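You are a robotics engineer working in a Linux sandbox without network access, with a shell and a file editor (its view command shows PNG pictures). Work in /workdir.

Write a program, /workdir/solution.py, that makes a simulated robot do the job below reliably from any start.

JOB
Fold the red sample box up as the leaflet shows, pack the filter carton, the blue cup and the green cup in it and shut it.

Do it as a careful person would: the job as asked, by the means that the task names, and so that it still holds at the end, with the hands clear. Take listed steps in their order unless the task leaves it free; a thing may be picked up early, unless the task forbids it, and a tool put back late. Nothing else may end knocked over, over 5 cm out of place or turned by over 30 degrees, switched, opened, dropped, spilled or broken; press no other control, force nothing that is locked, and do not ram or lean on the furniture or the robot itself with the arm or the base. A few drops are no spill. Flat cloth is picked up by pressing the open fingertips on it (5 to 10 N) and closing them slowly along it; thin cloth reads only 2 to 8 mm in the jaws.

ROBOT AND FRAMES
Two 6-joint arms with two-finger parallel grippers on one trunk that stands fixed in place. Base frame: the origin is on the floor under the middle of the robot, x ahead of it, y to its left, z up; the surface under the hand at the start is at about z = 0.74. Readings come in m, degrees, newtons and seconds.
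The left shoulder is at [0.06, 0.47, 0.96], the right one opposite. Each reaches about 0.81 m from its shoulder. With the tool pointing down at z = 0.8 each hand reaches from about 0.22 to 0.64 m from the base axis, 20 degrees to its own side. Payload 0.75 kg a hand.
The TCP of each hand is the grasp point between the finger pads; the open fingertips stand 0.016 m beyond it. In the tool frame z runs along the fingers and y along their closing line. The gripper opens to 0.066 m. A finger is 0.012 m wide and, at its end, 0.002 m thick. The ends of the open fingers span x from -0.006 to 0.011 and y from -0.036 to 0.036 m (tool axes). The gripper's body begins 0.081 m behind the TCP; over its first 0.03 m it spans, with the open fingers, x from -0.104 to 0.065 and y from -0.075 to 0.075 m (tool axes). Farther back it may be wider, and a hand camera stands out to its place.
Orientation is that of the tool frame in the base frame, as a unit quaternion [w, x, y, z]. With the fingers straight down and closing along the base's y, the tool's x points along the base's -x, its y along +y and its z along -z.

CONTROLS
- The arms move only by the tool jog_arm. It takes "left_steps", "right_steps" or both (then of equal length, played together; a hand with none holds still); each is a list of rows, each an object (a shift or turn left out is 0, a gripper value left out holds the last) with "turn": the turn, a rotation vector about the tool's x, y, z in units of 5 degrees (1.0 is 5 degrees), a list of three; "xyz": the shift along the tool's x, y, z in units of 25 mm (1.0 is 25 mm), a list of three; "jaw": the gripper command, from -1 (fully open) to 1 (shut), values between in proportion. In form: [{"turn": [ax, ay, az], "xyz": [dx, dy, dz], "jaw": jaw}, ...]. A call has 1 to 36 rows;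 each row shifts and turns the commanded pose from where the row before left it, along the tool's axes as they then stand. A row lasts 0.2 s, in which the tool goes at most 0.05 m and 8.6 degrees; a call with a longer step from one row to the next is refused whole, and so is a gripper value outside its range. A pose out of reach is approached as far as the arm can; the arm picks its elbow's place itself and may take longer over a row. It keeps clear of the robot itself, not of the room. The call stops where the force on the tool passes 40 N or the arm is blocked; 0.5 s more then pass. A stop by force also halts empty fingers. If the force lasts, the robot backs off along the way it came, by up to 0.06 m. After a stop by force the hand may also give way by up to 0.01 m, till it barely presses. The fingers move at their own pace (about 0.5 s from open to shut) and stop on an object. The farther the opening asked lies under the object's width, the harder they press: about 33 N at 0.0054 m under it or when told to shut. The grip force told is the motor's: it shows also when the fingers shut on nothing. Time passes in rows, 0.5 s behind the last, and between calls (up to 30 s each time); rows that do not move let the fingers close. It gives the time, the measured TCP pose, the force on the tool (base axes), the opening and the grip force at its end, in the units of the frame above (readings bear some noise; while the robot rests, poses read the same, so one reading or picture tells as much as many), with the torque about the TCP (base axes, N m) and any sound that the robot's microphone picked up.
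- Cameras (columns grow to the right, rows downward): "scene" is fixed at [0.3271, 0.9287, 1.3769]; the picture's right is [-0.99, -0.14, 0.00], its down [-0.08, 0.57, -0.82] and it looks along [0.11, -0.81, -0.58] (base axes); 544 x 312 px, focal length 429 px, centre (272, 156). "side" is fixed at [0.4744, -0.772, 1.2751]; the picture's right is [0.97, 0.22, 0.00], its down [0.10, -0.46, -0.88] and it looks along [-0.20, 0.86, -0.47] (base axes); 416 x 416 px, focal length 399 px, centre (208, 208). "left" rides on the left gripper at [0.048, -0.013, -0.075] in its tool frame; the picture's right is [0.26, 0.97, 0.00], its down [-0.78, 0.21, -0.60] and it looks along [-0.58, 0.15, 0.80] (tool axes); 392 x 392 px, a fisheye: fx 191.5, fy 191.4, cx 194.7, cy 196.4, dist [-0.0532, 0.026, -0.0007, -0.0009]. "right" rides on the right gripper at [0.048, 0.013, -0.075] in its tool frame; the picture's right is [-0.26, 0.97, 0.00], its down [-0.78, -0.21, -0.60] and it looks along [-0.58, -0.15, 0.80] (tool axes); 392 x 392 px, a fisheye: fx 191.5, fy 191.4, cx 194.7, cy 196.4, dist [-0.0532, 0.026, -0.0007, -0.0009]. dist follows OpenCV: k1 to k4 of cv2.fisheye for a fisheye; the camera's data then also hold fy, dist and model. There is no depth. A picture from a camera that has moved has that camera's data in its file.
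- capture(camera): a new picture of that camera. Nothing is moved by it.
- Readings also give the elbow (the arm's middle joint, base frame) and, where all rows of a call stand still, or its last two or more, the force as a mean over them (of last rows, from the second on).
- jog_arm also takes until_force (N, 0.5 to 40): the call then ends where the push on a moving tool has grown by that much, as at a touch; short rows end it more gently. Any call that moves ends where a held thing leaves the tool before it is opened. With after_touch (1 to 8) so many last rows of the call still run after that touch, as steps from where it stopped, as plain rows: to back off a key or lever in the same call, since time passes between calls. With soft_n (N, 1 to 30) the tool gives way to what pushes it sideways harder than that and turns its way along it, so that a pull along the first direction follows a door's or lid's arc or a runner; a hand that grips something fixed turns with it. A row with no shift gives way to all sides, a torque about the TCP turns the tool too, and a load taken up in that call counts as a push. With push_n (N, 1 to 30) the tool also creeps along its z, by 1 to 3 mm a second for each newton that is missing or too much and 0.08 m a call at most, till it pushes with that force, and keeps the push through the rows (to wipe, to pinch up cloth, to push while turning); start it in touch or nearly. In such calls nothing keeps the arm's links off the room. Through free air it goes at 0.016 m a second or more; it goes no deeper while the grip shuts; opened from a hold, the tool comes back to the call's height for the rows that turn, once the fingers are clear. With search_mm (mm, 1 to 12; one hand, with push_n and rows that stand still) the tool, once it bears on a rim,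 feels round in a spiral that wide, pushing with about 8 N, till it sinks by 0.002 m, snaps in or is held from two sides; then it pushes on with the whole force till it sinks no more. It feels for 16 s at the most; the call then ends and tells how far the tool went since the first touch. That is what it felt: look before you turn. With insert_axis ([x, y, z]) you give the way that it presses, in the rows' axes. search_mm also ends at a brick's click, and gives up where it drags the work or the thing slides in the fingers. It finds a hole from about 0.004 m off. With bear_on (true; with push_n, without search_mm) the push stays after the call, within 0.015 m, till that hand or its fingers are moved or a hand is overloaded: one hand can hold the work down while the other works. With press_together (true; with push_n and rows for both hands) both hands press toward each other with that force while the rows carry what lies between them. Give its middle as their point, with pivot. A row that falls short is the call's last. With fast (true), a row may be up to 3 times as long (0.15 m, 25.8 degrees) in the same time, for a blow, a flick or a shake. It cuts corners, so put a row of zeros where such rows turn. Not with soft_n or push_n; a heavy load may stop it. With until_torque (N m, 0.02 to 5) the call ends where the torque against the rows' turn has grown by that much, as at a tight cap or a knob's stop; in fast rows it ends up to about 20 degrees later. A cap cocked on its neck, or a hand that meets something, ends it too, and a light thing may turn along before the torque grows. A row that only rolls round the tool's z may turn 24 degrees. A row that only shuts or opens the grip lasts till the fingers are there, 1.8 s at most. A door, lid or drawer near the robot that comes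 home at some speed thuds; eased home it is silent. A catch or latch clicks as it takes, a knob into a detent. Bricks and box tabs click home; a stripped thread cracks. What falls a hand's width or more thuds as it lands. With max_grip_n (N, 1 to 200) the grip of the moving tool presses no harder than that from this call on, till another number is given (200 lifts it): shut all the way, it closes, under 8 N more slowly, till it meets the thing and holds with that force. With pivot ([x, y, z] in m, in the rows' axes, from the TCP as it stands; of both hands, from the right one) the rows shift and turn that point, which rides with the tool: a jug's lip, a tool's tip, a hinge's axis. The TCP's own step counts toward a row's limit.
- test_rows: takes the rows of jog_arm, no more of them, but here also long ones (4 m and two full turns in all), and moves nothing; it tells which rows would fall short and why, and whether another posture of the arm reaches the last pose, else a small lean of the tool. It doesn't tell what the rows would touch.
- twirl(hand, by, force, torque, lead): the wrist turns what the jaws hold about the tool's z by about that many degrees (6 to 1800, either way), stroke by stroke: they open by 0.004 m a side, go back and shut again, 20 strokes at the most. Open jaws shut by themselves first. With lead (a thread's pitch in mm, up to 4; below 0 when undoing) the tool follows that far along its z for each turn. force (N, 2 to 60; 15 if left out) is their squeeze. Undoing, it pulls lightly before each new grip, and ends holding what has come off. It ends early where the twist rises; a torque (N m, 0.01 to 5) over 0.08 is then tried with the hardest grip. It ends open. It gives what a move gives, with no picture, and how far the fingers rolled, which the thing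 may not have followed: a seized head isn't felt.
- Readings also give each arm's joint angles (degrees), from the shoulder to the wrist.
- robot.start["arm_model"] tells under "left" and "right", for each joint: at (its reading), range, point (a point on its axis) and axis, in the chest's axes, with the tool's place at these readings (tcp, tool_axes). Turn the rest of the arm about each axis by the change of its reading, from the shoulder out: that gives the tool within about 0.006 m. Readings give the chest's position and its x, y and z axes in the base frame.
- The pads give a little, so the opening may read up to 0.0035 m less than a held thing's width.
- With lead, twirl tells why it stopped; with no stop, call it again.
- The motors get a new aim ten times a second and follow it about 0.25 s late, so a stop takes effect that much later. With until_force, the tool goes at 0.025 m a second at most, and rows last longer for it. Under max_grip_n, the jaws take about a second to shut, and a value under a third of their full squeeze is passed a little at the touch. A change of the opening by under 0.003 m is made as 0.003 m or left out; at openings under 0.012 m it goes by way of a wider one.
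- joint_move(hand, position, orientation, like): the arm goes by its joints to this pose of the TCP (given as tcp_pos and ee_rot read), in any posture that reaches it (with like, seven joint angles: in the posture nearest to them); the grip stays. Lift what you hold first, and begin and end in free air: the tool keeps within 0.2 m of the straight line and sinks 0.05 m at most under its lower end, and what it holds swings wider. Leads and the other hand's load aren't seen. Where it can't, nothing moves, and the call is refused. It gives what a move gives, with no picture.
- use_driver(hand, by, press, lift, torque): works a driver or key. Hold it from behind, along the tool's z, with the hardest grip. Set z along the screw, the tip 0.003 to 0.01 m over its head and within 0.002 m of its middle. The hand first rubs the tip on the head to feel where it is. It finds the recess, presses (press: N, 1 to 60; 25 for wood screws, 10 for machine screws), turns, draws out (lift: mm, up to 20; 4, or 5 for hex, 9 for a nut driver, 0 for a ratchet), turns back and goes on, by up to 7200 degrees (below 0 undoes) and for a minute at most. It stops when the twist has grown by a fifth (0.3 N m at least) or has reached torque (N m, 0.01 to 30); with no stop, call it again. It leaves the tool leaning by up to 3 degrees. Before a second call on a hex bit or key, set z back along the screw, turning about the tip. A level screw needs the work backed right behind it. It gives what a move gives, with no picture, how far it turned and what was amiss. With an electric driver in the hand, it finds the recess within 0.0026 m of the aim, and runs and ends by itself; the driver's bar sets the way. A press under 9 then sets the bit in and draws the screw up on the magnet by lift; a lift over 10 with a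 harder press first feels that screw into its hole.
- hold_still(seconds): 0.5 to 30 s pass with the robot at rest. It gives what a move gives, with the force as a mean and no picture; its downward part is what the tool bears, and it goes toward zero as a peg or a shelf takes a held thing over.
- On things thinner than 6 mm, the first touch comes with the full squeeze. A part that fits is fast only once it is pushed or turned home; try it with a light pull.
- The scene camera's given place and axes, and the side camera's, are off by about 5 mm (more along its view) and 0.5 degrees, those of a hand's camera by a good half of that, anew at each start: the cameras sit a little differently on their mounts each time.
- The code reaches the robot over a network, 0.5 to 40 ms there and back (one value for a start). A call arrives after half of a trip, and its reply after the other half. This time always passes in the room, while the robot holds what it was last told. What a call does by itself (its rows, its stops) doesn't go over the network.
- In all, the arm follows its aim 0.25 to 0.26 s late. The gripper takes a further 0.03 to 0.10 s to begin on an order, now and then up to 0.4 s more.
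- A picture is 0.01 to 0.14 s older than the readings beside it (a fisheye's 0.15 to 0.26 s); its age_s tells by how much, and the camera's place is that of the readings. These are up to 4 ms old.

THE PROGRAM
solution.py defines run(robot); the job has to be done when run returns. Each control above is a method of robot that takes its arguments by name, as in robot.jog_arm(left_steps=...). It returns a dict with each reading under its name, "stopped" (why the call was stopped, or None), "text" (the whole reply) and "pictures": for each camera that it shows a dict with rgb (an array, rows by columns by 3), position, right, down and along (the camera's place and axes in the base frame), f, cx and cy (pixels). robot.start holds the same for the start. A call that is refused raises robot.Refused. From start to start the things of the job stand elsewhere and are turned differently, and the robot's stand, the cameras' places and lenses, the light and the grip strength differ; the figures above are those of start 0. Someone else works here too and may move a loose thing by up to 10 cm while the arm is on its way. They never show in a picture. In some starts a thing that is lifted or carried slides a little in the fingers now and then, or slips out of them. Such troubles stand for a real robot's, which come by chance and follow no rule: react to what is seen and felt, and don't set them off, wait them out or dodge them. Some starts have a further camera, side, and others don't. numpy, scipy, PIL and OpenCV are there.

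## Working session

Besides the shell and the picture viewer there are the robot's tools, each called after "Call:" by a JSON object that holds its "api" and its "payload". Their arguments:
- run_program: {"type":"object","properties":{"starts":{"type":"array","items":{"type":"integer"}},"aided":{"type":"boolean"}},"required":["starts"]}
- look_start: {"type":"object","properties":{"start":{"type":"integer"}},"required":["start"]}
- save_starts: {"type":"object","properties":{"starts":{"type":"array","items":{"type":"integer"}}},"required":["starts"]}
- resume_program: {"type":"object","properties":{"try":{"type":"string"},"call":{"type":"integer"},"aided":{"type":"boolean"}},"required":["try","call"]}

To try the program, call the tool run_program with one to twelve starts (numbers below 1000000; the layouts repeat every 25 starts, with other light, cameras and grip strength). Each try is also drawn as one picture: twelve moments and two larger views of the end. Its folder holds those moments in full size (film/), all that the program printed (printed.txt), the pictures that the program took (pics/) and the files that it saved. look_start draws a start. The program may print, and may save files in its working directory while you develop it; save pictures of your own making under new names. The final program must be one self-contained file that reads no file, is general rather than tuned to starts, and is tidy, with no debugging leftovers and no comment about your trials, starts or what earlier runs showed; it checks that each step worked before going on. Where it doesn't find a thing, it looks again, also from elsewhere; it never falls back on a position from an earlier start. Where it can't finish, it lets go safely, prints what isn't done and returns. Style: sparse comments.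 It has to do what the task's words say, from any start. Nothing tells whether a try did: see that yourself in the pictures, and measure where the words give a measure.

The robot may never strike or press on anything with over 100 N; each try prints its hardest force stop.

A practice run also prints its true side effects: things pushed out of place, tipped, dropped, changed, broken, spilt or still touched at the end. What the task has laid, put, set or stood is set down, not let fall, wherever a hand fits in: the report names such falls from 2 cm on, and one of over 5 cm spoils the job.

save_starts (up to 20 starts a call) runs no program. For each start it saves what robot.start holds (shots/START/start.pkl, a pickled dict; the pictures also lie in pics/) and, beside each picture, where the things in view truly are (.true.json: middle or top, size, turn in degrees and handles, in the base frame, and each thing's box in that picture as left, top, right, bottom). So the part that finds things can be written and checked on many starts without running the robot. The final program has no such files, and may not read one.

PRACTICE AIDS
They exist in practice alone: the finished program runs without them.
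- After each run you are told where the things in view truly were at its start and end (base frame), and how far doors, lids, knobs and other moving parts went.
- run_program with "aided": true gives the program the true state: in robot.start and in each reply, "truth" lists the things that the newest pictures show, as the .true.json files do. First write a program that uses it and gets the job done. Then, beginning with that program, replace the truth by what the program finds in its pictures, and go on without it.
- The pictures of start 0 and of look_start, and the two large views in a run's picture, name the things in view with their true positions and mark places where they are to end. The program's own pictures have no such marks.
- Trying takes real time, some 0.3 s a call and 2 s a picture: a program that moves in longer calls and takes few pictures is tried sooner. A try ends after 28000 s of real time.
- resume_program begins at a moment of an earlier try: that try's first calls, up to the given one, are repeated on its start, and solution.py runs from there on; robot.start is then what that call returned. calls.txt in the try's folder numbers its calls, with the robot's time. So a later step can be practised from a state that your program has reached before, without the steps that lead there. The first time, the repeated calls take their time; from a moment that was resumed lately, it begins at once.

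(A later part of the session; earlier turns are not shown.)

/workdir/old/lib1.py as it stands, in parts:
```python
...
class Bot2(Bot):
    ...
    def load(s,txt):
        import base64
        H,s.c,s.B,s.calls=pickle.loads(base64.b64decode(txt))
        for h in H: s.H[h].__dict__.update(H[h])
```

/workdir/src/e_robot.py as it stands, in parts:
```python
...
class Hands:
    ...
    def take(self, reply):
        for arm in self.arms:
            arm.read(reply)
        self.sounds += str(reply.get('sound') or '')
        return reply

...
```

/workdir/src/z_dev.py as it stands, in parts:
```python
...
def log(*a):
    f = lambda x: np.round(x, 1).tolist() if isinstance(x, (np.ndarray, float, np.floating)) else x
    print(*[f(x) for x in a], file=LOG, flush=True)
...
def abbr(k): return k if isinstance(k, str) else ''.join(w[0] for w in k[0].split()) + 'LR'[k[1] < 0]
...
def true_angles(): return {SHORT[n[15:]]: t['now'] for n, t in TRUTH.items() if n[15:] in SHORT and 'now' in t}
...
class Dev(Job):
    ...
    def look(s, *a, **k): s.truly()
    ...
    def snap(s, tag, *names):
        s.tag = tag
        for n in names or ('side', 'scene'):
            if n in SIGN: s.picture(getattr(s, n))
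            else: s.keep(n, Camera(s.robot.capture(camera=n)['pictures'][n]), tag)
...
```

```bash
cd /workdir && cat src/z_dev.py; for f in x2 x3 x4 x5 x6 x7; do echo "#### $f"; cat $f.py; done; cat L; cat show.py; cat off.py; cat tl.py
```

```text
# ================================================================ development harness
import pickle, base64, zlib, time, io, traceback
LOG = open('log.txt', 'w'); REC = []; TRUTH = {}
def log(*a):
    f = lambda x: np.round(x, 1).tolist() if isinstance(x, (np.ndarray, float, np.floating)) else x
    print(*[f(x) for x in a], file=LOG, flush=True)
SHORT = {'front wall': 'front', 'wall top': 'top', 'inner wall': 'inner', 'back wall': 'back', 'lid': 'lid', 'lid flap': 'flap'}
for _n, _s in SIGN.items():
    SHORT.update({_n + ' side': ('side', _s), _n + ' front ear': ('front ear', _s), _n + ' back ear': ('back ear', _s), _n + ' lid wing': ('wing', _s)})
def abbr(k): return k if isinstance(k, str) else ''.join(w[0] for w in k[0].split()) + 'LR'[k[1] < 0]
class Proxy:
    def __init__(s, r, n=0): s.r, s.n, s.start, s.Refused = r, n, r.start, r.Refused; s.note(r.start)
    def note(s, rep):
        s.t = rep.get('time_s', getattr(s, 't', 0))
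        for t in rep.get('truth') or []: TRUTH[t['name']] = dict(t, n=s.n)
    def __getattr__(s, k):
        def f(**a):
            s.n += 1; rep = getattr(s.r, k)(**a); s.note(rep); s.last = rep
            if rep.get('stopped'): log('STOP', rep['stopped'][:150])
            if 'short' in rep.get('text', '') or 'sound' in rep.get('text', '').lower(): log('TEXT', [l[:200] for l in rep['text'].split('\n') if 'short' in l or 'sound' in l.lower()])
            return rep
        return f
def true_angles(): return {SHORT[n[15:]]: t['now'] for n, t in TRUTH.items() if n[15:] in SHORT and 'now' in t}
def true_pose():
    b = TRUTH['red sample box']; return vec(b['centre'][0] * 1000, b['centre'][1] * 1000, wrap(b['yaw'] + 90))
def freeze(o):
    class P(pickle.Pickler):
        def persistent_id(s, x):
            if isinstance(x, Proxy): return 'robot'
            if isinstance(x, type) and globals().get(x.__name__) is x and x.__module__ == Proxy.__module__: return 'class ' + x.__name__
    f = io.BytesIO(); P(f).dump(o); return base64.b64encode(zlib.compress(f.getvalue())).decode()
def thaw(txt, robot):
    class U(pickle.Unpickler):
        def persistent_load(s, k): return robot if k == 'robot' else globals()[k[6:]]
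    return U(io.BytesIO(zlib.decompress(base64.b64decode(txt)))).load()
class Dev(Job):
    gauge = np.zeros(3); tag = ''
    def say(s, tag, *arms):
        a = true_angles(); o = []
        for arm in arms:
            at = arm.at; p, R = arm.pose(arm.aim); o += [arm.name[0], 'aim', s.box.local(p + R @ at), 'err', (arm.where(at) - p - R @ at) @ s.box.R, 'F', (arm.force @ s.box.R).round(), 'w', round(arm.width, 1)]
        d = true_pose() + s.gauge - s.box.pose if TRUTH else np.zeros(3); b = TRUTH.get('red sample box', {})
        ch = {k: v for k, v in a.items() if abs(v - s.__dict__.setdefault('said', {}).get(k, 0)) > 0.6}; s.said.update(ch)
        log(f'[{s.robot.t:.0f}]', tag, *o, ' '.join(f'{abbr(k)}={v:.0f}' for k, v in ch.items()), *(['box', d.round()] if abs(d).max() > 1.5 else []), *(['tilt', b.get('tilt'), b['centre'][2]] if b.get('tilt') else []))
    def truly(s):
        s.box.pose = true_pose() + s.gauge; s.box.angles.update(true_angles())
        for n, size in SIZES.items():
            if n in TRUTH: s.items[n] = Item(n, size, vec(*TRUTH[n]['centre'][:2], 0) * 1000 + s.gauge + TRUTH[n]['yaw'] * Z); s.items[n].z = TRUTH[n]['foot_top_z'][0] * 1000
    def look(s, *a, **k): s.truly()
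    def keep(s, name, camera, tag):
        REC.append(dict(cam=name, tag=tag, camera=dict(camera.__dict__), truth=dict(TRUTH), angles=true_angles(), pose=true_pose() + s.gauge if TRUTH else None, belief=(s.box.pose.copy(), dict(s.box.angles)), bodies=[a.body(a.q) for a in s.arms], gaps=[a.width for a in s.arms]))
    def picture(s, arm):
        c = super().picture(arm); s.keep(arm.name, c, s.tag); return c
    def snap(s, tag, *names):
        s.tag = tag
        for n in names or ('side', 'scene'):
            if n in SIGN: s.picture(getattr(s, n))
            else: s.keep(n, Camera(s.robot.capture(camera=n)['pictures'][n]), tag)
    def survey(s):
        super().survey()
        if TRUTH: s.gauge = s.box.pose - true_pose(); log('gauge', s.gauge, [a.offsets.round(1).tolist() for a in s.arms])
    def mark(s, name):
        log('MARK', name, s.robot.n)
        for c in s.lens.values(): c.rgb = np.zeros_like(c.rgb)
        open(f'state_{name}.txt', 'w').write(repr((s.robot.n, freeze((s.__dict__, TRUTH)))))
def run(robot):
    t0 = time.time(); job = None
    if STATE:
        robot = Proxy(robot, STATE[0]); job = Test.__new__(Test); d, T = thaw(STATE[1], robot); job.__dict__.update(d); T.update(TRUTH); TRUTH.update(T)
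    else: job = Test(Proxy(robot))
    try: job.test(STAGE)
    except Exception: log(*[l.strip()[:160] for l in traceback.format_exc().split('\n') if 'File' in l and 'line' in l or 'Error' in l or 'Failed' in l or 'Refused' in l][1:]); job.snap('error')
    finally:
        pickle.dump(REC, open('rec.pkl', 'wb')); log('END', job.robot.n, job.robot.t, 'real', round(time.time() - t0))
#### x2
class Test(Dev):
    def test(s,stage):
        s.survey(); s.mark('cal')
#### x3
class Test(Dev):
    def side(s, arm):
        sd, box = arm.side, s.box; name = ('side', sd); other = s.other(arm)
        s.hold(other, 0, -30*sd, s.turned(65, 25, 0, sd)); s.say('hold', other)
        R = s.turned(-90, 20, -90, sd)
        s.scoop(arm, name, (0, 142*sd), -Y*sd, R, sd, 45, 5)
        for a, r in ((20, 44), (35, 42), (60, 40), (75, 40), (90, 40), (105, 40), (120, 40), (130, 40), (140, 40)):
            s.move({arm:[s.against(name, {name: a}, R, sd, FORK, r, push=5)]}, 5); s.say(a, arm)
        s.snap('over'); s.wait(10); s.say('held', arm, other)
        s.move({arm:[s.against(name, {name: b}, R, sd, FORK, 40, off=o) for b,o in ((120,0),(100,0),(80,8))]}, 8); s.say('back', arm)
        s.move({arm:[s.against(name, {name: 80}, R, sd, FORK, 70, off=10)]}); s.release(other); s.truly()
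    def test(s, stage):
        s.side(s.left); s.park(s.right); s.side(s.right); s.say('done'); s.snap('done'); s.mark('sides')
#### x4
class Test(Dev):
    def test(s, stage):
        s.park(s.left)
        for arm, kind in ((s.right, 'front ear'), (s.left, 'back ear'), (s.right, 'back ear'), (s.left, 'front ear')):
            s.fold_ear(arm, kind); s.truly()
        for arm in s.arms: s.park(arm)
        s.snap('done', 'side', 'left'); s.mark('ears')
#### x5
class Test(Dev):
    def test(s, stage):
        arm, other = s.left, s.right; sd = arm.side; s.look()
        s.move({arm: [s.rolling(arm, 1, r, [(70, 0, 0, 20, OPEN, p)])[0] for r, p in ((37, 0), (37, -22), (40, -22))]}); s.say('again', arm)
        for i, w in enumerate(s.rolling(arm, 1, 40, FIRST_ROLL)):
            s.move({arm: [w], other: [other.holding.shifted(0, -20*Z - 0.7*w.push*(1,1,0))]}, 5); s.say(i, arm)
        s.move({arm: [w.shifted(30*Z)]}); s.say('left'); s.look(); s.mark('first')
        ways = s.rolling(arm, -1, 39, SECOND_ROLL)
        s.move({arm: [ways[0].shifted(22*Z), ways[0]]})
        for i, w in enumerate(ways[1:]):
            s.move({arm: [w]}, 4); s.say(i, arm)
        s.mark('rolled')
        s.grip(arm, 0); s.say('squeeze', arm)
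        for i in range(3): s.wait(2); s.say('squeeze', arm); log(s.robot.last['left_gripper_force'])
        s.snap('end', 'side', 'left')
        s.grip(arm, OPEN); s.say('open'); s.snap('open', 'side', 'left')
#### x6
class Test(Dev):
    def test(s, stage):
        s.look()
        s.shift_item(s.right, 'blue cup', (330, -450, -20), 30, 10); s.look()
        s.shift_item(s.right, 'green cup', (420, -450, -20), 30, 10); s.look(); s.park(s.right)
        s.shift_box(s.left, lambda: s.side_wall(s.left, 20), vec(400, -50, -32)); s.look(); s.say('there'); log(s.box.pose, [i.pose for i in s.items.values()])
        s.park(s.left); s.snap('there'); s.mark('turned')
#### x7
class Test(Dev):
    def test(s, stage):
        arm, other = s.left, s.right; sd = arm.side; s.robot.n = 246; s.take(s.robot.start); s.look()
        for a in s.arms: a.restart()
        arm.gap = 30.
        def say(t, *a): s.say(t, *a); log('   grip', s.robot.last['left_gripper_force'], {abbr(k): v for k, v in true_angles().items() if k in ('top', 'inner', 'front', ('side', 1), ('side', -1))})
        def here(arm, at): return Way(arm.where(at), arm.pose(arm.aim)[1], at, gap=arm.gap)
        s.move({other: [other.holding.shifted(0, -15*Z)]}); s.mark('led'); log(s.box.local(arm.where(tip(-1, arm.width))))
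        for w in s.rolling(arm, -1, 38, ((90, 96, 54, 2, 28, 3), (90, 95, 64, 0, 24, 0))):
            s.move({arm: [w]}, 4); say('down', arm)
        s.grip(arm, 0)
        for i in range(3): s.wait(1); say(i, arm)
        s.snap('pressed', 'side', 'left')
        s.move({arm: [here(arm, tip(0, 0))]}); s.grip(arm, 25); s.say('open'); s.move({arm: [here(arm, tip(0, 0)).shifted(60*Z)]}); say('out'); s.snap('open', 'side', 'left')
#!/bin/bash
d=$(ls -d /workdir/runs/${2}* | tail -1); grep -E "${1:-.}" $d/log.txt | cut -c1-${W:-220}
import argparse,glob
from tl import *
for f in sorted(glob.glob('/workdir/src/[abc]_*.py')): exec(open(f).read())
def cam(r): c=Camera.__new__(Camera); c.__dict__.update(r['camera']); return c
if __name__=='__main__':
    ap=argparse.ArgumentParser(); ap.add_argument('cams'); ap.add_argument('-c',type=int,default=4); ap.add_argument('-s',type=int,default=392); ap.add_argument('-p',type=float,nargs=4,default=[0,0,40,170]); ap.add_argument('-r'); ap.add_argument('-k',default=':'); ap.add_argument('-t'); ap.add_argument('-m',action='store_true')
    a=ap.parse_args(); d=sorted(glob.glob(f'/workdir/runs/{a.r}*'))[-1] if a.r else None
    R=[r for r in rec(d) if r['cam'] in a.cams.split(',') and (not a.t or any(t in str(r['tag']) for t in a.t.split(',')))]
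    idx=list(range(len(R))); idx=eval(f'idx[{a.k}]') if ':' in a.k else eval(f'[{a.k}]'); ims=[]
    for i in idx:
        r=R[i]; c=cam(r); box=Box(*(r['belief'][0] if r['pose'] is None else r['pose'])); box.angles.update(r['angles'] or r['belief'][1]); f=a.s/392; o=np.zeros(2); h=a.s
        if c.dist is None:
            P=box.world(*a.p[:3]); w=c.f[0]*a.p[3]/np.linalg.norm(P-c.p); f=a.s/(2*w); h=int(a.s*.8); o=vec(a.s/2,h*.55)-f*c.project(P)
        im=cv2.warpAffine(c.rgb,np.array([[f,0,o[0]],[0,f,o[1]]]),(a.s,h),flags=cv2.INTER_CUBIC); im=(255*(im/255.)**0.7).astype(np.uint8)
        if a.m:
            for k,(Rk,t) in box.frames().items():
                if k: 
                    for u in c.project(along(np.c_[PANELS[k][3],np.full(len(PANELS[k][3]),1.5)],4,True)[0]@Rk.T+t)*f+o: cv2.circle(im,(int(u[0]+.5),int(u[1]+.5)),0,(0,255,255),-1)
        ims.append(im)
    sheet(ims,a.c,'/workdir/v/a.png',size=(a.s,max(i.shape[0] for i in ims)),labels=[f"{i} {R[i]['tag']}" for i in idx])
"""offline: load a marked state without a robot"""
import glob,sys,os
os.chdir('/tmp')
for f in sorted(glob.glob('/workdir/src/[a-z]_*.py')): exec(compile(open(f).read(),f,'exec'))
def state(run,mark):
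    d=sorted(glob.glob(f'/workdir/runs/{run}*'))[-1]; st=eval(open(f'{d}/state_{mark}.txt').read())
    job=Dev.__new__(Dev); dd,T=thaw(st[1],None); job.__dict__.update(dd); TRUTH.update(T); return job
np.set_printoptions(precision=1,suppress=True,linewidth=200)
import json,pickle,numpy as np
def truth(i):
    T={}
    for c in ['scene','side','left','right']:
        try:
            for t in json.load(open(f'/workdir/shots/{i}/pics/000_{c}.true.json'))['things']: T[t['name']]=t
        except FileNotFoundError: pass
    return T
def start(i): return pickle.load(open(f'/workdir/shots/{i}/start.pkl','rb'))
import cv2,glob,os
def lastrun(k=1): return sorted(glob.glob('/workdir/runs/*'))[-k]
def rec(d=None): return pickle.load(open((d or lastrun())+'/rec.pkl','rb'))
def sheet(ims,cols,out,size=None,labels=None):
    if size: 
        o=[]
        for i in ims:
            f=min(size[0]/i.shape[1],size[1]/i.shape[0]); j=cv2.resize(i,None,fx=f,fy=f,interpolation=cv2.INTER_CUBIC if f>1 else cv2.INTER_AREA)
            c=np.zeros((size[1],size[0],3),np.uint8); c[:j.shape[0],:j.shape[1]]=j[:size[1],:size[0]]; o.append(c)
        ims=o
    ims=[np.ascontiguousarray(i) for i in ims]
    if labels:
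        for i,l in zip(ims,labels): cv2.putText(i,str(l),(3,14),0,0.5,(255,255,0),1,cv2.LINE_AA)
    while len(ims)%cols: ims.append(np.zeros_like(ims[0]))
    cv2.imwrite(out,np.vstack([np.hstack(ims[i:i+cols]) for i in range(0,len(ims),cols)])[:,:,::-1])
def proj(P,X):
    X=np.asarray(X,float); Rc=np.array([P['right'],P['down'],P['along']]); c=(X-np.array(P['position']))@Rc.T
    if P.get('model')=='fisheye':
        r=np.hypot(c[...,0],c[...,1])+1e-12; th=np.arctan2(r,c[...,2]); k=P['dist']; d=th*(1+k[0]*th**2+k[1]*th**4+k[2]*th**6+k[3]*th**8)
        return np.stack([P['cx']+P['f']*d*c[...,0]/r,P['cy']+P['fy']*d*c[...,1]/r],-1)
    return np.stack([P['cx']+P['f']*c[...,0]/c[...,2],P['cy']+P['f']*c[...,1]/c[...,2]],-1)
```

```bash
cd /workdir && ls v | head -50; ls runs | tail -12; ./L . 041; ls runs/041*; python3 -c "
import json
t=json.load(open('start0/pics/000_scene.json')); print(t)
"; cat shots/2/pics/000_scene.true.json | head -c 3500
```

```text
a.png
cal.pkl
leaf.png
ortho.npy
s0_left.png
s0_right.png
s0_scene.png
s0_side.png
scenes.png
030_start2
031_start2
032_start2
033_start2
034_start2
035_start2
036_start2
037_start2
038_start2
039_start2
040_start2
041_start2
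MARK led 247
[-38.4, 42.7, 23.2]
[485] down l aim [-37.1, 44.0, 18.4] err [1.5, -1.0, 5.8] F [16.0, -7.0, 2.0] w 28.4 inner=47 top=97 sR=90 sL=90 feR=90
   grip 4.5 {'inner': 47.1, 'top': 96.8, 'front': 90.4, 'sR': 90.1, 'sL': 90.1}
STOP stopped in row 1 (left hand): the held thing left the tool; the commanded pose is now the measured one
[487] down l aim [-42.2, 44.0, 15.6] err [3.8, -0.4, 7.8] F [-10.0, 3.0, 8.0] w 23.0 inner=55 top=98 box [2.0, -1.0, 0.0]
   grip 5.1 {'inner': 55.1, 'top': 97.8, 'front': 90.5, 'sR': 90.1, 'sL': 90.1}
[490] 0 l aim [-42.2, 44.0, 15.6] err [3.3, -0.1, 7.6] F [-6.0, 1.0, 8.0] w 19.4 inner=61 top=97 box [2.0, -1.0, 0.0]
   grip 32.3 {'inner': 60.9, 'top': 96.7, 'front': 89.9, 'sR': 90.0, 'sL': 90.0}
[491] 1 l aim [-42.2, 44.0, 15.6] err [3.3, -0.1, 7.6] F [-6.0, 2.0, 8.0] w 19.4  box [3.0, -1.0, 0.0]
   grip 31.3 {'inner': 61.2, 'top': 96.7, 'front': 89.7, 'sR': 90.0, 'sL': 90.0}
[493] 2 l aim [-42.2, 44.0, 15.6] err [3.3, -0.2, 7.6] F [-6.0, 2.0, 7.0] w 19.4 inner=62 box [3.0, -1.0, 0.0]
   grip 31.9 {'inner': 61.5, 'top': 96.6, 'front': 89.6, 'sR': 90.0, 'sL': 90.0}
[495] open inner=54 top=93 front=88 sR=89 sL=89 box [3.0, -1.0, -1.0]
STOP stopped in row 5 (left hand): the held thing left the tool; the commanded pose is now the measured one
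[498] out inner=34 top=56 front=51 sR=78 sL=80 feR=86 box [2.0, -1.0, -1.0]
   grip 0.0 {'inner': 34.3, 'top': 56.4, 'front': 50.8, 'sR': 78.5, 'sL': 80.0}
END 262 497.8 real 15
calls.txt
film
film.png
log.txt
pics
printed.txt
rec.pkl
solution.py
state_led.txt
{'position': [0.3271, 0.9287, 1.3769], 'right': [-0.9901, -0.14, 0.0], 'down': [-0.0809, 0.5721, -0.8162], 'along': [0.1143, -0.8081, -0.5778], 'f': 428.6, 'cx': 272.0, 'cy': 156.0, 'age_s': 0.09}
{"time_s": 0.0, "things": [{"name": "red sample box", "centre": [0.388, -0.023, 0.741], "size": [0.183, 0.128, 0.003], "yaw": -85.0, "tilt": 0, "foot_top_z": [0.74, 0.743], "box": [322, 138, 375, 183]}, {"name": "filter carton", "centre": [0.5, 0.246, 0.755], "size": [0.075, 0.036, 0.03], "yaw": 0.0, "tilt": 0, "foot_top_z": [0.74, 0.77], "box": [265, 197, 300, 223]}, {"name": "red sample box inside", "top": [0.39, -0.023, 0.743], "size": [0.156, 0.091], "yaw": -85.0}, {"name": "blue cup", "centre": [0.348, -0.228, 0.756], "size": [0.042, 0.042, 0.032], "yaw": -110.0, "tilt": 0, "foot_top_z": [0.74, 0.772], "box": [368, 115, 383, 129]}, {"name": "green cup", "centre": [0.498, -0.216, 0.754], "size": [0.052, 0.052, 0.029], "yaw": 70.0, "tilt": 0, "foot_top_z": [0.74, 0.769], "box": [318, 110, 335, 123]}, {"name": "red sample box right side", "centre": [0.399, -0.139, 0.741], "moves": "turns", "axis": [-1.0, -0.09, 0.0], "pivot": [0.396, -0.114, 0.741], "now": 0.0, "shut_open": [90.0, 0.0], "box": [332, 129, 375, 144]}, {"name": "red sample box left side", "centre": [0.378, 0.093, 0.741], "moves": "turns", "axis": [1.0, 0.09, 0.0], "pivot": [0.381, 0.068, 0.741], "now": 0.0, "shut_open": [90.0, 0.0], "box": [321, 175, 371, 195]}, {"name": "red sample box right back ear", "centre": [0.486, -0.131, 0.741], "handles": [[0.507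, -0.125, 0.741]], "moves": "turns", "axis": [0.09, -1.0, 0.0], "pivot": [0.459, -0.134, 0.741], "now": 0.0, "shut_open": [90.0, 0.0], "box": [314, 128, 334, 138]}, {"name": "red sample box left front ear", "centre": [0.289, 0.085, 0.741], "handles": [[0.267, 0.073, 0.741]], "moves": "turns", "axis": [-0.09, 1.0, 0.0], "pivot": [0.318, 0.088, 0.741], "now": -0.0, "shut_open": [90.0, 0.0], "box": [370, 183, 395, 197]}, {"name": "red sample box right front ear", "centre": [0.309, -0.146, 0.741], "handles": [[0.286, -0.144, 0.741]], "moves": "turns", "axis": [-0.09, 1.0, 0.0], "pivot": [0.338, -0.144, 0.741], "now": -0.0, "shut_open": [90.0, 0.0], "box": [374, 135, 396, 146]}, {"name": "red sample box front wall", "centre": [0.3, -0.031, 0.741], "moves": "turns", "axis": [-0.09, 1.0, 0.0], "pivot": [0.325, -0.028, 0.741], "now": -0.0, "shut_open": [90.0, 0.0], "box": [372, 144, 393, 186]}, {"name": "red sample box left back ear", "centre": [0.466, 0.1, 0.741], "handles": [[0.488, 0.092, 0.741]], "moves": "turns", "axis": [0.09, -1.0, 0.0], "pivot": [0.439, 0.099, 0.741], "now": 0.0, "shut_open": [90.0, 0.0], "box": [300, 173, 324, 187]}, {"name": "red sample box wall top", "centre": [0.272, -0.033, 0.741], "moves": "turns", "axis": [-0.09, 1.0, 0.0], "pivot": [0.276, -0.033, 0.741], "now": -0.0, "shut_open": [90.0, 0.0], "box": [392, 147, 395, 186]}, {"name": "red sample box right lid wing", "centre": [0.572, -0.112, 0.741], "handles": [[0.585, -0.126, 0.741]], "moves": "turns", "axis": [-1.0, -0.09, 0.0], "pivot": [0.568, -0.095, 0.741], "now": 0.0, "shut_open": [90.0, 0.0], "box": [278, 126, 312, 136]}, {"name": "red sample box inner wall", "centre": [0.245, -0.035, 0.741], "handles": [[0.229, -0.037, 0.741]], "moves": "turns", "axis": [-0.09, 1.0, 0.0], "pivot": [0.269,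 -0.033, 0.741], "now": -0.0, "shut_open": [90.0, 0.0], "box": [395, 147, 415, 188]}, {"name": "red sample box back wall", "centre": [0.477, -0.015, 0.741], "moves": "turns", "axis": [0.09, -1.0, 0.0], "pivot": [0.452, -0.017, 0.741], "now": -0.0, "shut_open": [90.0, 0.0], "box": [304, 136, 331, 176]}]}
```

View /workdir/v/leaf.png

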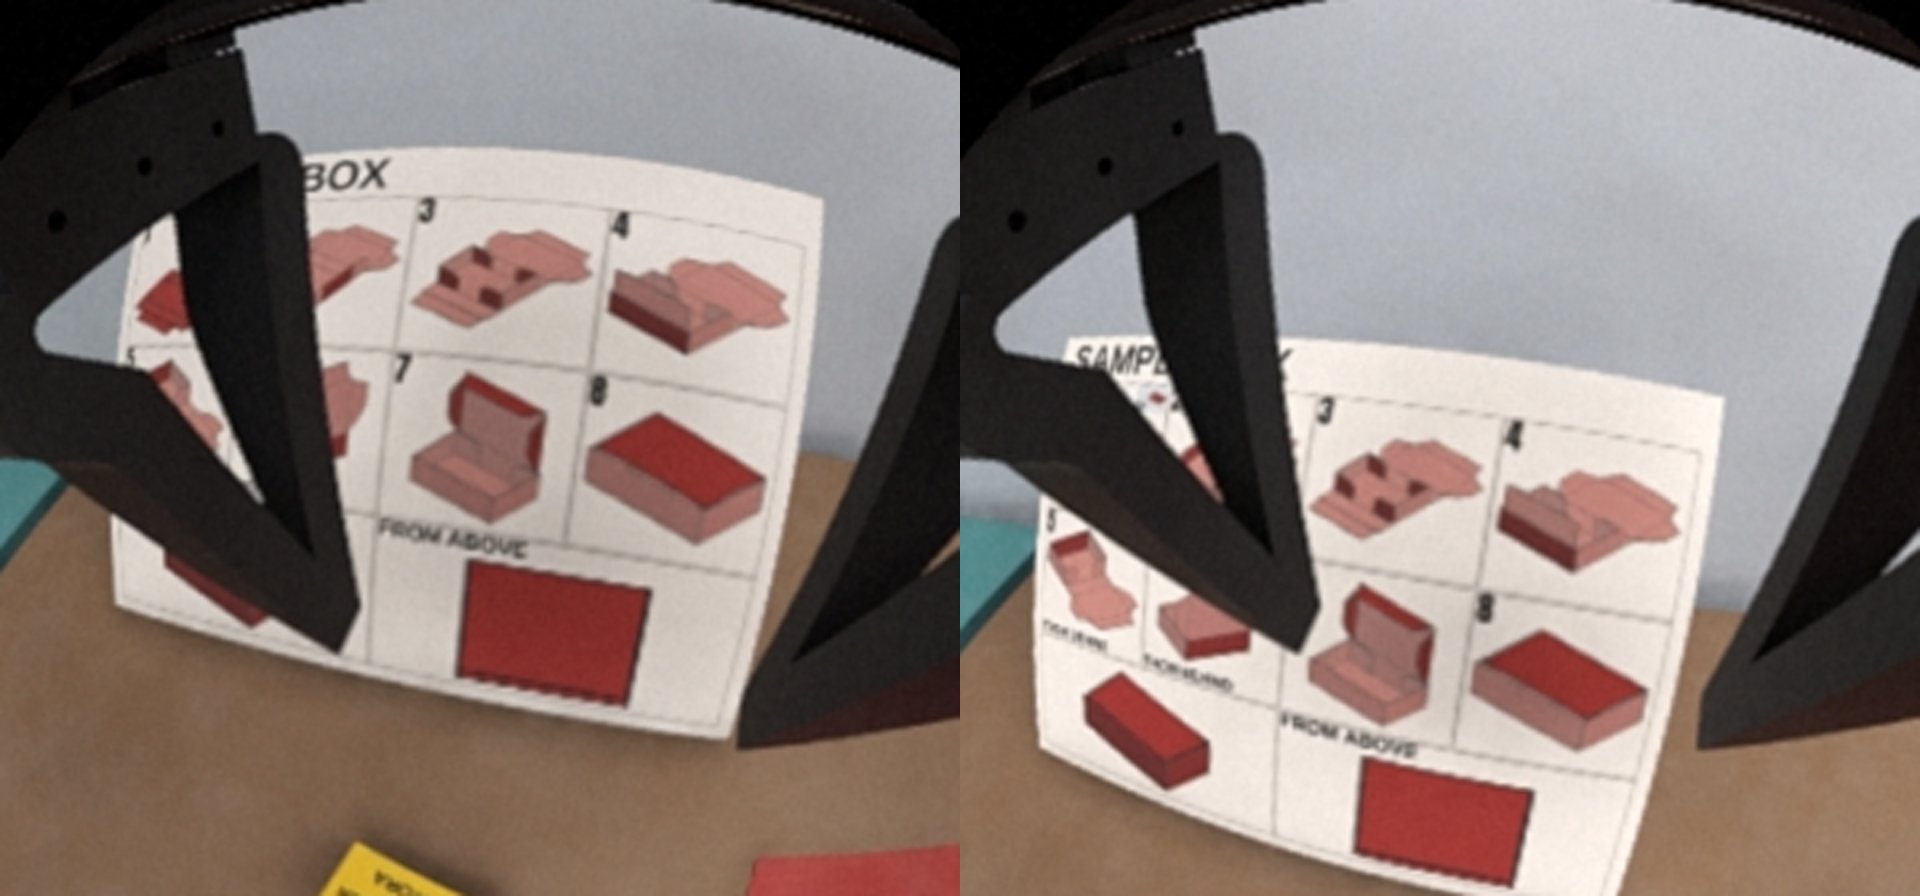

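```bash
cd /workdir && python3 show.py left,side -r 041 -p -50 0 25 110 -c 2 -s 640; cat runs/041*/calls.txt | tail -20; cat runs/041*/printed.txt
```

```text
243 481.2 s capture
244 482.6 s jog_arm
245 482.6 s capture
246 482.6 s capture
247 483.9 s jog_arm
248 485.4 s jog_arm
249 486.3 s jog_arm
250 487.1 s jog_arm
251 488.4 s jog_arm
252 489.9 s hold_still
253 491.4 s hold_still
254 492.9 s hold_still
255 492.9 s capture
256 492.9 s capture
257 493.6 s jog_arm
258 494.9 s jog_arm
259 496.8 s jog_arm
260 497.8 s jog_arm
261 497.8 s capture
262 497.8 s capture
```

View /workdir/v/a.png

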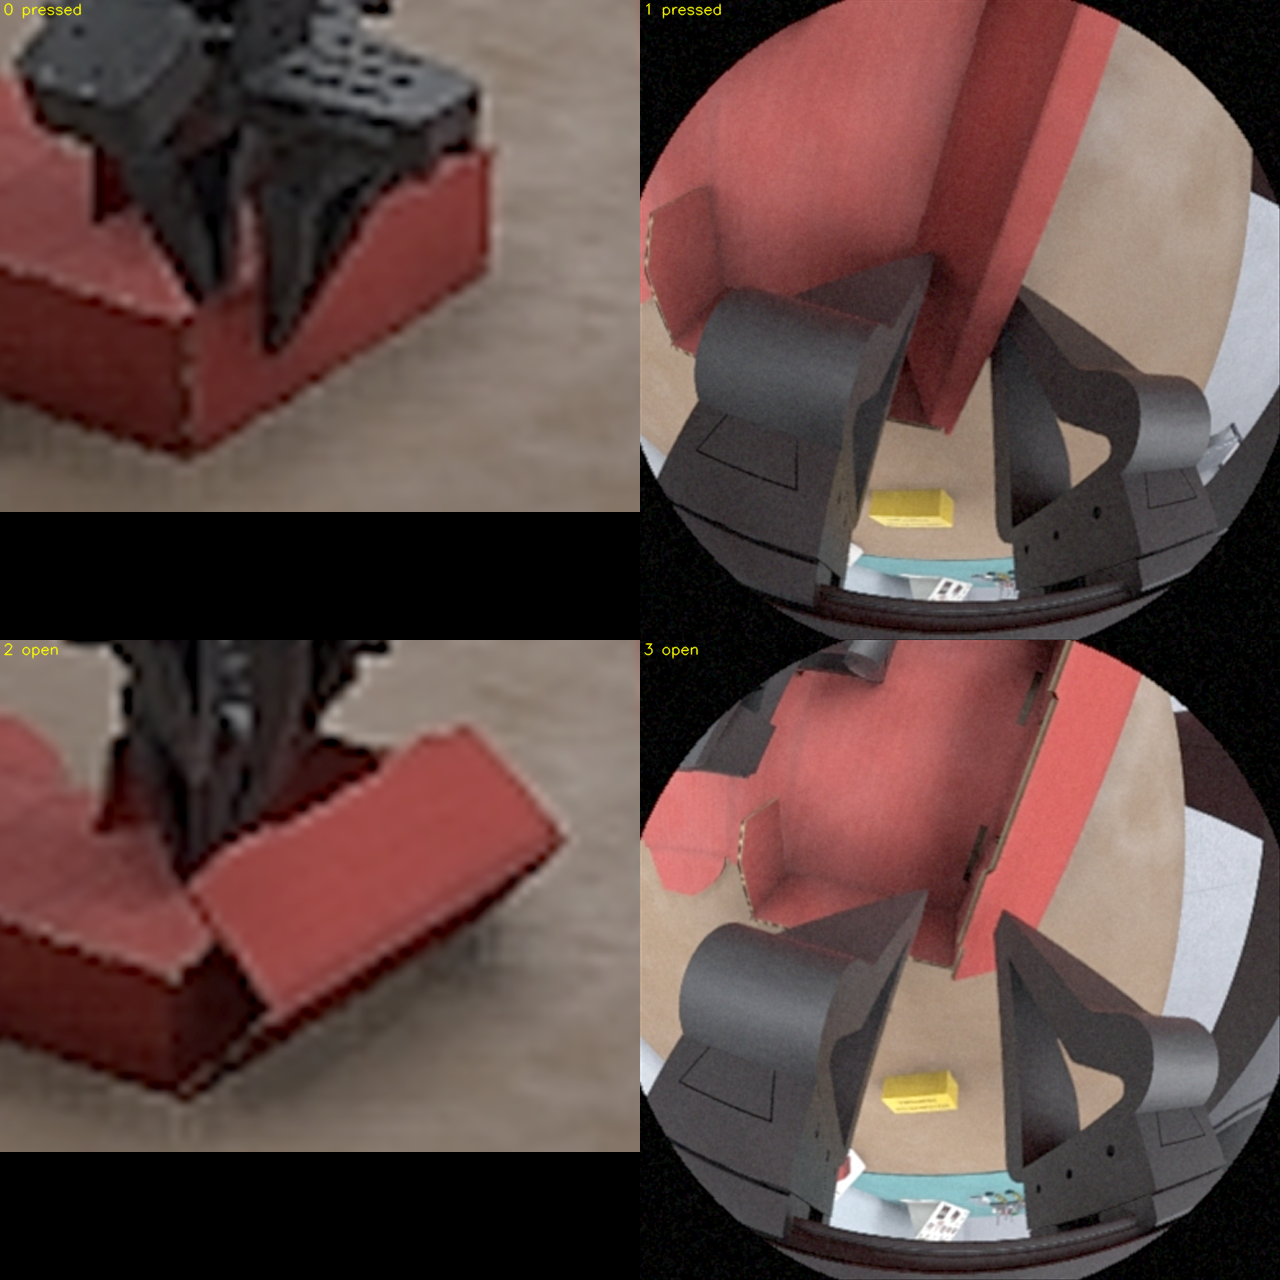

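```bash
cd /workdir && for r in 038 039 040; do echo "== $r"; W=200 ./L 'grip|MARK' $r | cut -c1-130; done; sed -n '/^STATE=/,$p' runs/040*/solution.py | tail -n +2
```

```text
== 038
   grip 3.0 {'inner': 120.4, 'front': 90.3, 'top': 48.4, 'sR': 87.5, 'sL': 87.5}
   grip 3.3 {'inner': 120.8, 'front': 90.4, 'top': 48.0, 'sR': 87.5, 'sL': 87.5}
   grip 2.9 {'inner': 119.8, 'front': 90.4, 'top': 49.9, 'sR': 87.6, 'sL': 87.6}
   grip 5.0 {'inner': 120.4, 'front': 90.4, 'top': 53.2, 'sR': 87.7, 'sL': 87.7}
   grip 5.3 {'inner': 120.0, 'front': 90.5, 'top': 55.1, 'sR': 87.8, 'sL': 87.8}
   grip 4.1 {'inner': 119.7, 'front': 90.4, 'top': 56.9, 'sR': 87.8, 'sL': 87.8}
   grip 5.4 {'inner': 119.3, 'front': 90.5, 'top': 59.2, 'sR': 87.9, 'sL': 87.9}
   grip 4.0 {'inner': 111.4, 'front': 90.3, 'top': 68.6, 'sR': 88.3, 'sL': 88.3}
== 039
   grip 2.8 {'inner': 120.5, 'front': 90.3, 'top': 48.4, 'sR': 87.5, 'sL': 87.5}
   grip 3.3 {'inner': 120.7, 'front': 90.3, 'top': 47.7, 'sR': 87.5, 'sL': 87.5}
   grip 1.6 {'inner': 106.1, 'front': 90.5, 'top': 63.9, 'sR': 88.1, 'sL': 88.1}
   grip 7.5 {'inner': 105.5, 'front': 90.4, 'top': 69.0, 'sR': 88.3, 'sL': 88.3}
   grip 7.1 {'inner': 105.6, 'front': 90.4, 'top': 69.0, 'sR': 88.3, 'sL': 88.3}
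   grip 7.1 {'inner': 105.7, 'front': 90.4, 'top': 69.0, 'sR': 88.3, 'sL': 88.3}
   grip 7.2 {'inner': 105.7, 'front': 90.4, 'top': 69.0, 'sR': 88.3, 'sL': 88.3}
   grip 6.7 {'inner': 105.9, 'front': 90.3, 'top': 69.0, 'sR': 88.3, 'sL': 88.3}
== 040
   grip 2.8 {'inner': 120.5, 'front': 90.3, 'top': 48.4, 'sR': 87.5, 'sL': 87.5}
   grip 3.2 {'inner': 120.7, 'front': 90.3, 'top': 47.6, 'sR': 87.5, 'sL': 87.5}
   grip 1.8 {'inner': 109.5, 'front': 90.5, 'top': 60.2, 'sR': 88.0, 'sL': 88.0}
MARK pressing 257
   grip 11.8 {'inner': 111.6, 'front': 90.3, 'top': 68.4, 'sR': 88.3, 'sL': 88.3}
   grip 12.1 {'inner': 110.8, 'front': 90.3, 'top': 69.2, 'sR': 88.3, 'sL': 88.3}
   grip 15.8 {'inner': 110.0, 'front': 90.1, 'top': 70.1, 'sR': 88.3, 'sL': 88.3}
   grip 19.7 {'inner': 109.8, 'front': 90.0, 'top': 70.3, 'sR': 88.4, 'sL': 88.4}
   grip 33.0 {'inner': 109.8, 'front': 90.0, 'top': 70.4, 'sR': 88.4, 'sL': 88.4}
   grip 33.1 {'inner': 109.1, 'front': 90.1, 'top': 71.1, 'sR': 88.4, 'sL': 88.4}
class Test(Dev):
    def test(s, stage):
        arm, other = s.left, s.right; sd = arm.side; s.look(); other.restart()
        def say(t, *a): s.say(t, *a); log('   grip', s.robot.last['left_gripper_force'], {abbr(k): v for k, v in true_angles().items() if k in ('top', 'inner', 'front', ('side', 1), ('side', -1))})
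        s.grip(arm, 14); s.wait(1); say('squeeze', arm)
        def here(arm, at): return Way(arm.where(at), arm.pose(arm.aim)[1], at, gap=arm.gap)
        w = here(arm, tip(0, 0)); s.move({arm: [w.shifted(0, -3*Z)]}); s.release(other); s.look()
        s.items = {}
        p = resting(s.box.world(-60, -45, 56), s.turned(-90, 35, -90, -1)); log(apart((p.tcp, p.R, 0.), (*arm.pose(), 14.)))
        s.move({other: [other.holding.shifted(65*Z - s.box.R @ Y * 30), p.shifted(15*Z - s.box.R @ Y * 20), p.shifted(3*Z)]}); s.settle(other); say('above', other)
        s.move({other: [p.shifted(-2*Z, -22*Z)]}); s.wait(1); say(20, other, arm)
        s.mark('pressing')
        for f in (10, 13, 17, 22, 200):
            s.grip(arm, 0, f); s.wait(1); say(f, other, arm)
        s.move({arm: [here(arm, tip(0, 0)).shifted(0, -22*Z)]}); s.wait(1); say('both', other, arm)
        s.snap('pressed', 'side', 'left'); s.move({other: [p.shifted(15*Z)]}); s.say('off')
        s.grip(arm, OPEN); s.say('open'); s.snap('open', 'side', 'left')
```

```bash
cd /workdir && sed -n '/^STATE=/,$p' runs/039*/solution.py | tail -n +2; ./L . 039 | cut -c1-200; cat runs/039*/calls.txt | tail -22 | tr '\n' ';'
```

```text
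class Test(Dev):
    def test(s, stage):
        arm, other = s.left, s.right; sd = arm.side; s.look(); other.restart()
        def say(t, *a): s.say(t, *a); log('   grip', s.robot.last['left_gripper_force'], {abbr(k): v for k, v in true_angles().items() if k in ('top', 'inner', 'front', ('side', 1), ('side', -1))})
        s.grip(arm, 14); s.wait(1); say('squeeze', arm)
        def here(arm, at): return Way(arm.where(at), arm.pose(arm.aim)[1], at, gap=arm.gap)
        w = here(arm, tip(0, 0)); s.move({arm: [w.shifted(0, -3*Z)]}); s.release(other); s.look()
        s.items = {}
        p = resting(s.box.world(-60, -45, 56), s.turned(-90, 35, -90, -1)); log(apart((p.tcp, p.R, 0.), (*arm.pose(), 14.)))
        s.move({other: [other.holding.shifted(65*Z - s.box.R @ Y * 30), p.shifted(15*Z - s.box.R @ Y * 20), p.shifted(3*Z)]}); s.settle(other); say('above', other)
        s.move({other: [p.shifted(-2*Z, -22*Z)]}); s.wait(1); say(20, other, arm)
        s.grip(arm, 0, 7); say('close', other, arm)
        for i in range(3): s.wait(1); say(i, other, arm)
        s.move({arm: [here(arm, tip(0, 0)).shifted(0, -7*Z)]}); s.wait(1); say('both', other, arm)
        s.snap('pressed', 'side', 'left'); s.move({other: [p.shifted(15*Z)]}); s.say('off')
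        s.grip(arm, OPEN); s.say('open'); s.snap('open', 'side', 'left')
STOP stopped in row 3 (left hand): the held thing left the tool; the commanded pose is now the measured one
[501] squeeze l aim [-49.9, 42.6, 14.2] err [3.9, 0.5, 5.7] F [-11.0, 5.0, 4.0] w 14.8 top=48 box [2.0, 0.0, 0.0]
   grip 2.8 {'inner': 120.5, 'front': 90.3, 'top': 48.4, 'sR': 87.5, 'sL': 87.5}
23.7
[509] above r aim [-55.5, -54.3, 73.4] err [0.7, -0.3, -0.3] F [1.0, 1.0, 3.0] w 0.0 top=48 tilt 1 0.7
   grip 3.3 {'inner': 120.7, 'front': 90.3, 'top': 47.7, 'sR': 87.5, 'sL': 87.5}
[512] 20 r aim [-60.0, -45.0, 55.1] err [2.6, -0.3, -0.0] F [5.0, -4.0, 22.0] w 0.0 l aim [-59.1, 41.5, 19.7] err [2.0, 1.2, 1.4] F [-7.0, 3.0, 2.0] w 14.8 inner=106 top=64 sR=88 sL=88
   grip 1.6 {'inner': 106.1, 'front': 90.5, 'top': 63.9, 'sR': 88.1, 'sL': 88.1}
[514] close r aim [-60.0, -45.0, 55.1] err [3.0, -0.3, -0.5] F [5.0, -4.0, 20.0] w 0.0 l aim [-59.1, 41.5, 19.7] err [1.4, 1.2, 1.4] F [-7.0, 2.0, 3.0] w 11.5 top=69
   grip 7.5 {'inner': 105.5, 'front': 90.4, 'top': 69.0, 'sR': 88.3, 'sL': 88.3}
[515] 0 r aim [-60.0, -45.0, 55.1] err [3.1, -0.2, -0.5] F [4.0, -4.0, 22.0] w 0.0 l aim [-59.1, 41.5, 19.7] err [1.6, 1.2, 1.4] F [-8.0, 3.0, 3.0] w 11.5 
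   grip 7.1 {'inner': 105.6, 'front': 90.4, 'top': 69.0, 'sR': 88.3, 'sL': 88.3}
[517] 1 r aim [-60.0, -45.0, 55.1] err [3.1, -0.2, -0.5] F [5.0, -5.0, 22.0] w 0.0 l aim [-59.1, 41.5, 19.7] err [1.7, 1.2, 1.4] F [-6.0, 2.0, 3.0] w 11.5 
   grip 7.1 {'inner': 105.7, 'front': 90.4, 'top': 69.0, 'sR': 88.3, 'sL': 88.3}
[518] 2 r aim [-60.0, -45.0, 55.1] err [3.1, -0.2, -0.5] F [5.0, -3.0, 22.0] w 0.0 l aim [-59.1, 41.5, 19.7] err [1.7, 1.2, 1.4] F [-6.0, 3.0, 3.0] w 11.5 
   grip 7.2 {'inner': 105.7, 'front': 90.4, 'top': 69.0, 'sR': 88.3, 'sL': 88.3}
[520] both r aim [-60.0, -45.0, 55.1] err [3.1, -0.2, -0.5] F [3.0, -4.0, 22.0] w 0.0 l aim [-57.4, 42.7, 21.1] err [-0.2, 0.1, -0.0] F [-16.0, 7.0, 3.0] w 11.5 
   grip 6.7 {'inner': 105.9, 'front': 90.3, 'top': 69.0, 'sR': 88.3, 'sL': 88.3}
[522] off inner=111 box [1.0, -3.0, 0.0]
[524] open inner=70 front=56 top=38 sR=80 sL=80 box [1.0, -2.0, 0.0]
END 269 523.6 real 21
248 499.4 s jog_arm;249 500.9 s hold_still;250 501.6 s jog_arm;251 502.9 s jog_arm;252 506.3 s jog_arm;253 507.2 s jog_arm;254 508.1 s jog_arm;255 509.0 s jog_arm;256 510.7 s jog_arm;257 512.2 s hold_still;258 513.8 s jog_arm;259 515.3 s hold_still;260 516.8 s hold_still;261 518.3 s hold_still;262 519.0 s jog_arm;263 520.5 s hold_still;264 520.5 s capture;265 520.5 s capture;266 522.2 s jog_arm;267 523.6 s jog_arm;268 523.6 s capture;269 523.6 s capture;
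```

```bash
cd /workdir && cat > x7.py <<'E'
class Test(Dev):
    def test(s, stage):
        arm, other = s.left, s.right; sd = arm.side; s.robot.n = 259; s.take(s.robot.start); s.look()
        def say(t, *a): log(t, 'w', s.robot.last['left_gripper_width'], s.robot.last['left_gripper_force'], s.robot.last['right_force'], {abbr(k): v for k, v in true_angles().items() if k in ('top', 'inner', 'front', ('side', 1), ('side', -1))}, [k for k in s.robot.last if 'sound' in k or 'hear' in k], 'click' in s.robot.last['text'])
        for f in (9, 11, 13, 15, 18, 22, 27, 200):
            s.take(s.robot.jog_arm(left_steps=[{'jaw': 1}]*4, max_grip_n=f)); say(f)
        log(s.robot.last['text'][:700])
        s.snap('pressed', 'side', 'left')
        s.take(s.robot.jog_arm(left_steps=[{'jaw': 0.3}]*4)); say('open')
        s.take(s.robot.jog_arm(right_steps=[{'xyz': [0, 0, -0.5]}]*4)); say('off')
        s.snap('open', 'side', 'left')
E
./mk x7.py 040 pressing
```

```text
runs/040_start2 MARK pressing 257
```

Call:
{"api": "resume_program", "payload": {"try": "039_start2", "call": 259, "aided": true}}

```text
start 2: the program ran to its end; ended at 529 s after 14 calls; force stops 0; side effects: sample box front is still touched; picture: runs/042_start2/film.png
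truly, at the start (base frame, m): red sample box middle [0.388, -0.023, 0.741], turned -85.0 degrees; filter carton middle [0.5, 0.246, 0.755], turned 0.0 degrees; red sample box inside top [0.39, -0.023, 0.743], turned -85.0 degrees; blue cup middle [0.348, -0.228, 0.756], turned -110.0 degrees; green cup middle [0.498, -0.216, 0.754], turned 70.0 degrees; red sample box right side middle [0.399, -0.139, 0.741], turned to 0.0 degrees (shut 90.0, open 0.0); red sample box left side middle [0.378, 0.093, 0.741], turned to 0.0 degrees (shut 90.0, open 0.0); red sample box right back ear middle [0.486, -0.131, 0.741], turned to 0.0 degrees (shut 90.0, open 0.0); red sample box left front ear middle [0.289, 0.085, 0.741], turned to -0.0 degrees (shut 90.0, open 0.0); red sample box right front ear middle [0.309, -0.146, 0.741], turned to -0.0 degrees (shut 90.0, open 0.0); red sample box front wall middle [0.3, -0.031, 0.741], turned to -0.0 degrees (shut 90.0, open 0.0); red sample box left back ear middle [0.466, 0.1, 0.741], turned to 0.0 degrees (shut 90.0, open 0.0); red sample box wall top middle [0.272, -0.033, 0.741], turned to -0.0 degrees (shut 90.0, open 0.0); red sample box right lid wing middle [0.572, -0.112, 0.741], turned to 0.0 degrees (shut 90.0, open 0.0); red sample box inner wall middle [0.245, -0.035, 0.741], turned to -0.0 degrees (shut 90.0, open 0.0); red sample box back wall middle [0.477, -0.015, 0.741], turned to -0.0 degrees (shut 90.0, open 0.0)
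truly, at the end (base frame, m): red sample box middle [0.39, -0.079, 0.742], turned -120.0 degrees; filter carton middle [0.5, 0.246, 0.755], turned 0.0 degrees; red sample box inside top [0.392, -0.08, 0.743], turned -120.0 degrees; blue cup middle [0.328, -0.451, 0.756], turned -134.0 degrees; red sample box left side middle [0.437, 0.0, 0.766], turned to 88.7 degrees (shut 90.0, open 0.0); red sample box wall top middle [0.338, -0.048, 0.791], turned to 80.2 degrees (shut 90.0, open 0.0); red sample box right side middle [0.344, -0.158, 0.766], turned to 88.8 degrees (shut 90.0, open 0.0); red sample box inner wall middle [0.341, -0.05, 0.768], turned to 98.9 degrees (shut 90.0, open 0.0); red sample box front wall middle [0.335, -0.046, 0.766], turned to 89.5 degrees (shut 90.0, open 0.0); red sample box left back ear middle [0.477, -0.055, 0.767], turned to 84.7 degrees (shut 90.0, open 0.0); red sample box right back ear middle [0.412, -0.167, 0.767], turned to 85.1 degrees (shut 90.0, open 0.0); red sample box back wall middle [0.467, -0.124, 0.742], turned to 0.0 degrees (shut 90.0, open 0.0); red sample box left lid wing middle [0.594, -0.077, 0.742], turned to 0.4 degrees (shut 90.0, open 0.0); red sample box lid middle [0.539, -0.166, 0.742], turned to -0.0 degrees (shut 90.0, open 0.0); red sample box right lid wing middle [0.488, -0.258, 0.742], turned to 0.6 degrees (shut 90.0, open 0.0); red sample box lid flap middle [0.607, -0.206, 0.742], turned to 0.1 degrees (shut 90.0, open 0.0)
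truly, parts that move: red sample box right side turns from 90 (shut) to 0 (open) degrees: 0 at the start, 0 to 88.8 on the way, 88.8 at the end; red sample box left side turns from 90 (shut) to 0 (open) degrees: 0 at the start, 0 to 88.8 on the way, 88.7 at the end; red sample box right back ear turns from 90 (shut) to 0 (open) degrees: 0 at the start, 0 to 85.2 on the way, 85.1 at the end; red sample box left front ear turns from 90 (shut) to 0 (open) degrees: -0 at the start, -0 to -0 on the way, -0 at the end; red sample box right front ear turns from 90 (shut) to 0 (open) degrees: -0 at the start, -0 to -0 on the way, -0 at the end; red sample box front wall turns from 90 (shut) to 0 (open) degrees: -0 at the start, -0 to 90.5 on the way, 89.5 at the end; red sample box left back ear turns from 90 (shut) to 0 (open) degrees: 0 at the start, 0 to 84.8 on the way, 84.7 at the end; red sample box wall top turns from 90 (shut) to 0 (open) degrees: -0 at the start, -0 to 80.2 on the way, 80.2 at the end
```

```bash
cd /workdir && ./L
```

```text
9 w 0.0 6.6 [2.0, -6.2, 21.6] {'inner': 105.7, 'front': 90.4, 'top': 69.0, 'sL': 88.3, 'sR': 88.3} [] False
11 w 0.0 12.8 [1.5, -6.3, 22.3] {'inner': 105.9, 'front': 90.4, 'top': 68.9, 'sL': 88.3, 'sR': 88.3} [] False
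13 w 0.0 12.4 [1.0, -6.4, 21.5] {'inner': 106.1, 'front': 90.4, 'top': 68.8, 'sL': 88.3, 'sR': 88.3} [] False
15 w 0.0 15.9 [2.0, -6.4, 22.3] {'inner': 106.4, 'front': 90.5, 'top': 68.7, 'sL': 88.3, 'sR': 88.3} [] False
18 w 0.0 15.9 [0.6, -5.5, 21.6] {'inner': 106.7, 'front': 90.5, 'top': 68.6, 'sL': 88.3, 'sR': 88.3} [] False
22 w 0.0 20.5 [1.5, -6.8, 21.4] {'inner': 109.5, 'front': 90.5, 'top': 68.7, 'sL': 88.3, 'sR': 88.3} [] False
27 w 0.0 22.8 [1.3, -6.1, 20.9] {'inner': 109.8, 'front': 90.5, 'top': 68.6, 'sL': 88.3, 'sR': 88.3} [] False
200 w 0.0 32.7 [1.9, -6.5, 20.9] {'inner': 108.9, 'front': 90.3, 'top': 71.3, 'sL': 88.4, 'sR': 88.4} [] False
time_s: 525.8
left_tcp_pos: [0.3841, 0.0185, 0.7748]
left_ee_rot: [0.018, -0.511, 0.859, 0.009]
left_force: [-5.5, 6.9, 2.0]
left_mean force: [-5.95, 7.8, 1.88]
left_moment: [-0.1, 0.04, -0.07]
left_gripper_width: 0.0083
left_gripper_force: 32.7
left_joint angles: [55.1, 54.8, 0.0, 56.7, -2.2, 69.3, 117.4]
left_elbow: [0.2199, 0.241, 1.0841]
right_tcp_pos: [0.3263, -0.0658, 0.8059]
right_ee_rot: [0.085, 0.251, 0.919, 0.293]
right_force: [1.9, -6.5, 20.9]
right_mean force: [1.59, -5.32, 20.81]
right_moment: [0.06, 0.27, 0.07]
right_gripper_width: 0.0
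right_gripper_force: 26.0
right_joint angles: [56.1, 25.6, 0.0, 116.3, 29.2, 2.9, 57.8]
right_elbow: [0.162, -0.3179, 1.2051]
left joints allow 
open w 0.0 0.1 [2.3, -3.8, 19.6] {'inner': 98.8, 'front': 90.0, 'top': 80.2, 'sL': 88.8, 'sR': 88.8} ['heard'] True
off w 0.0 0.4 [4.9, 8.0, -8.6] {'inner': 98.9, 'front': 89.5, 'top': 80.2, 'sL': 88.7, 'sR': 88.8} [] False
END 273 528.6 real 9
```

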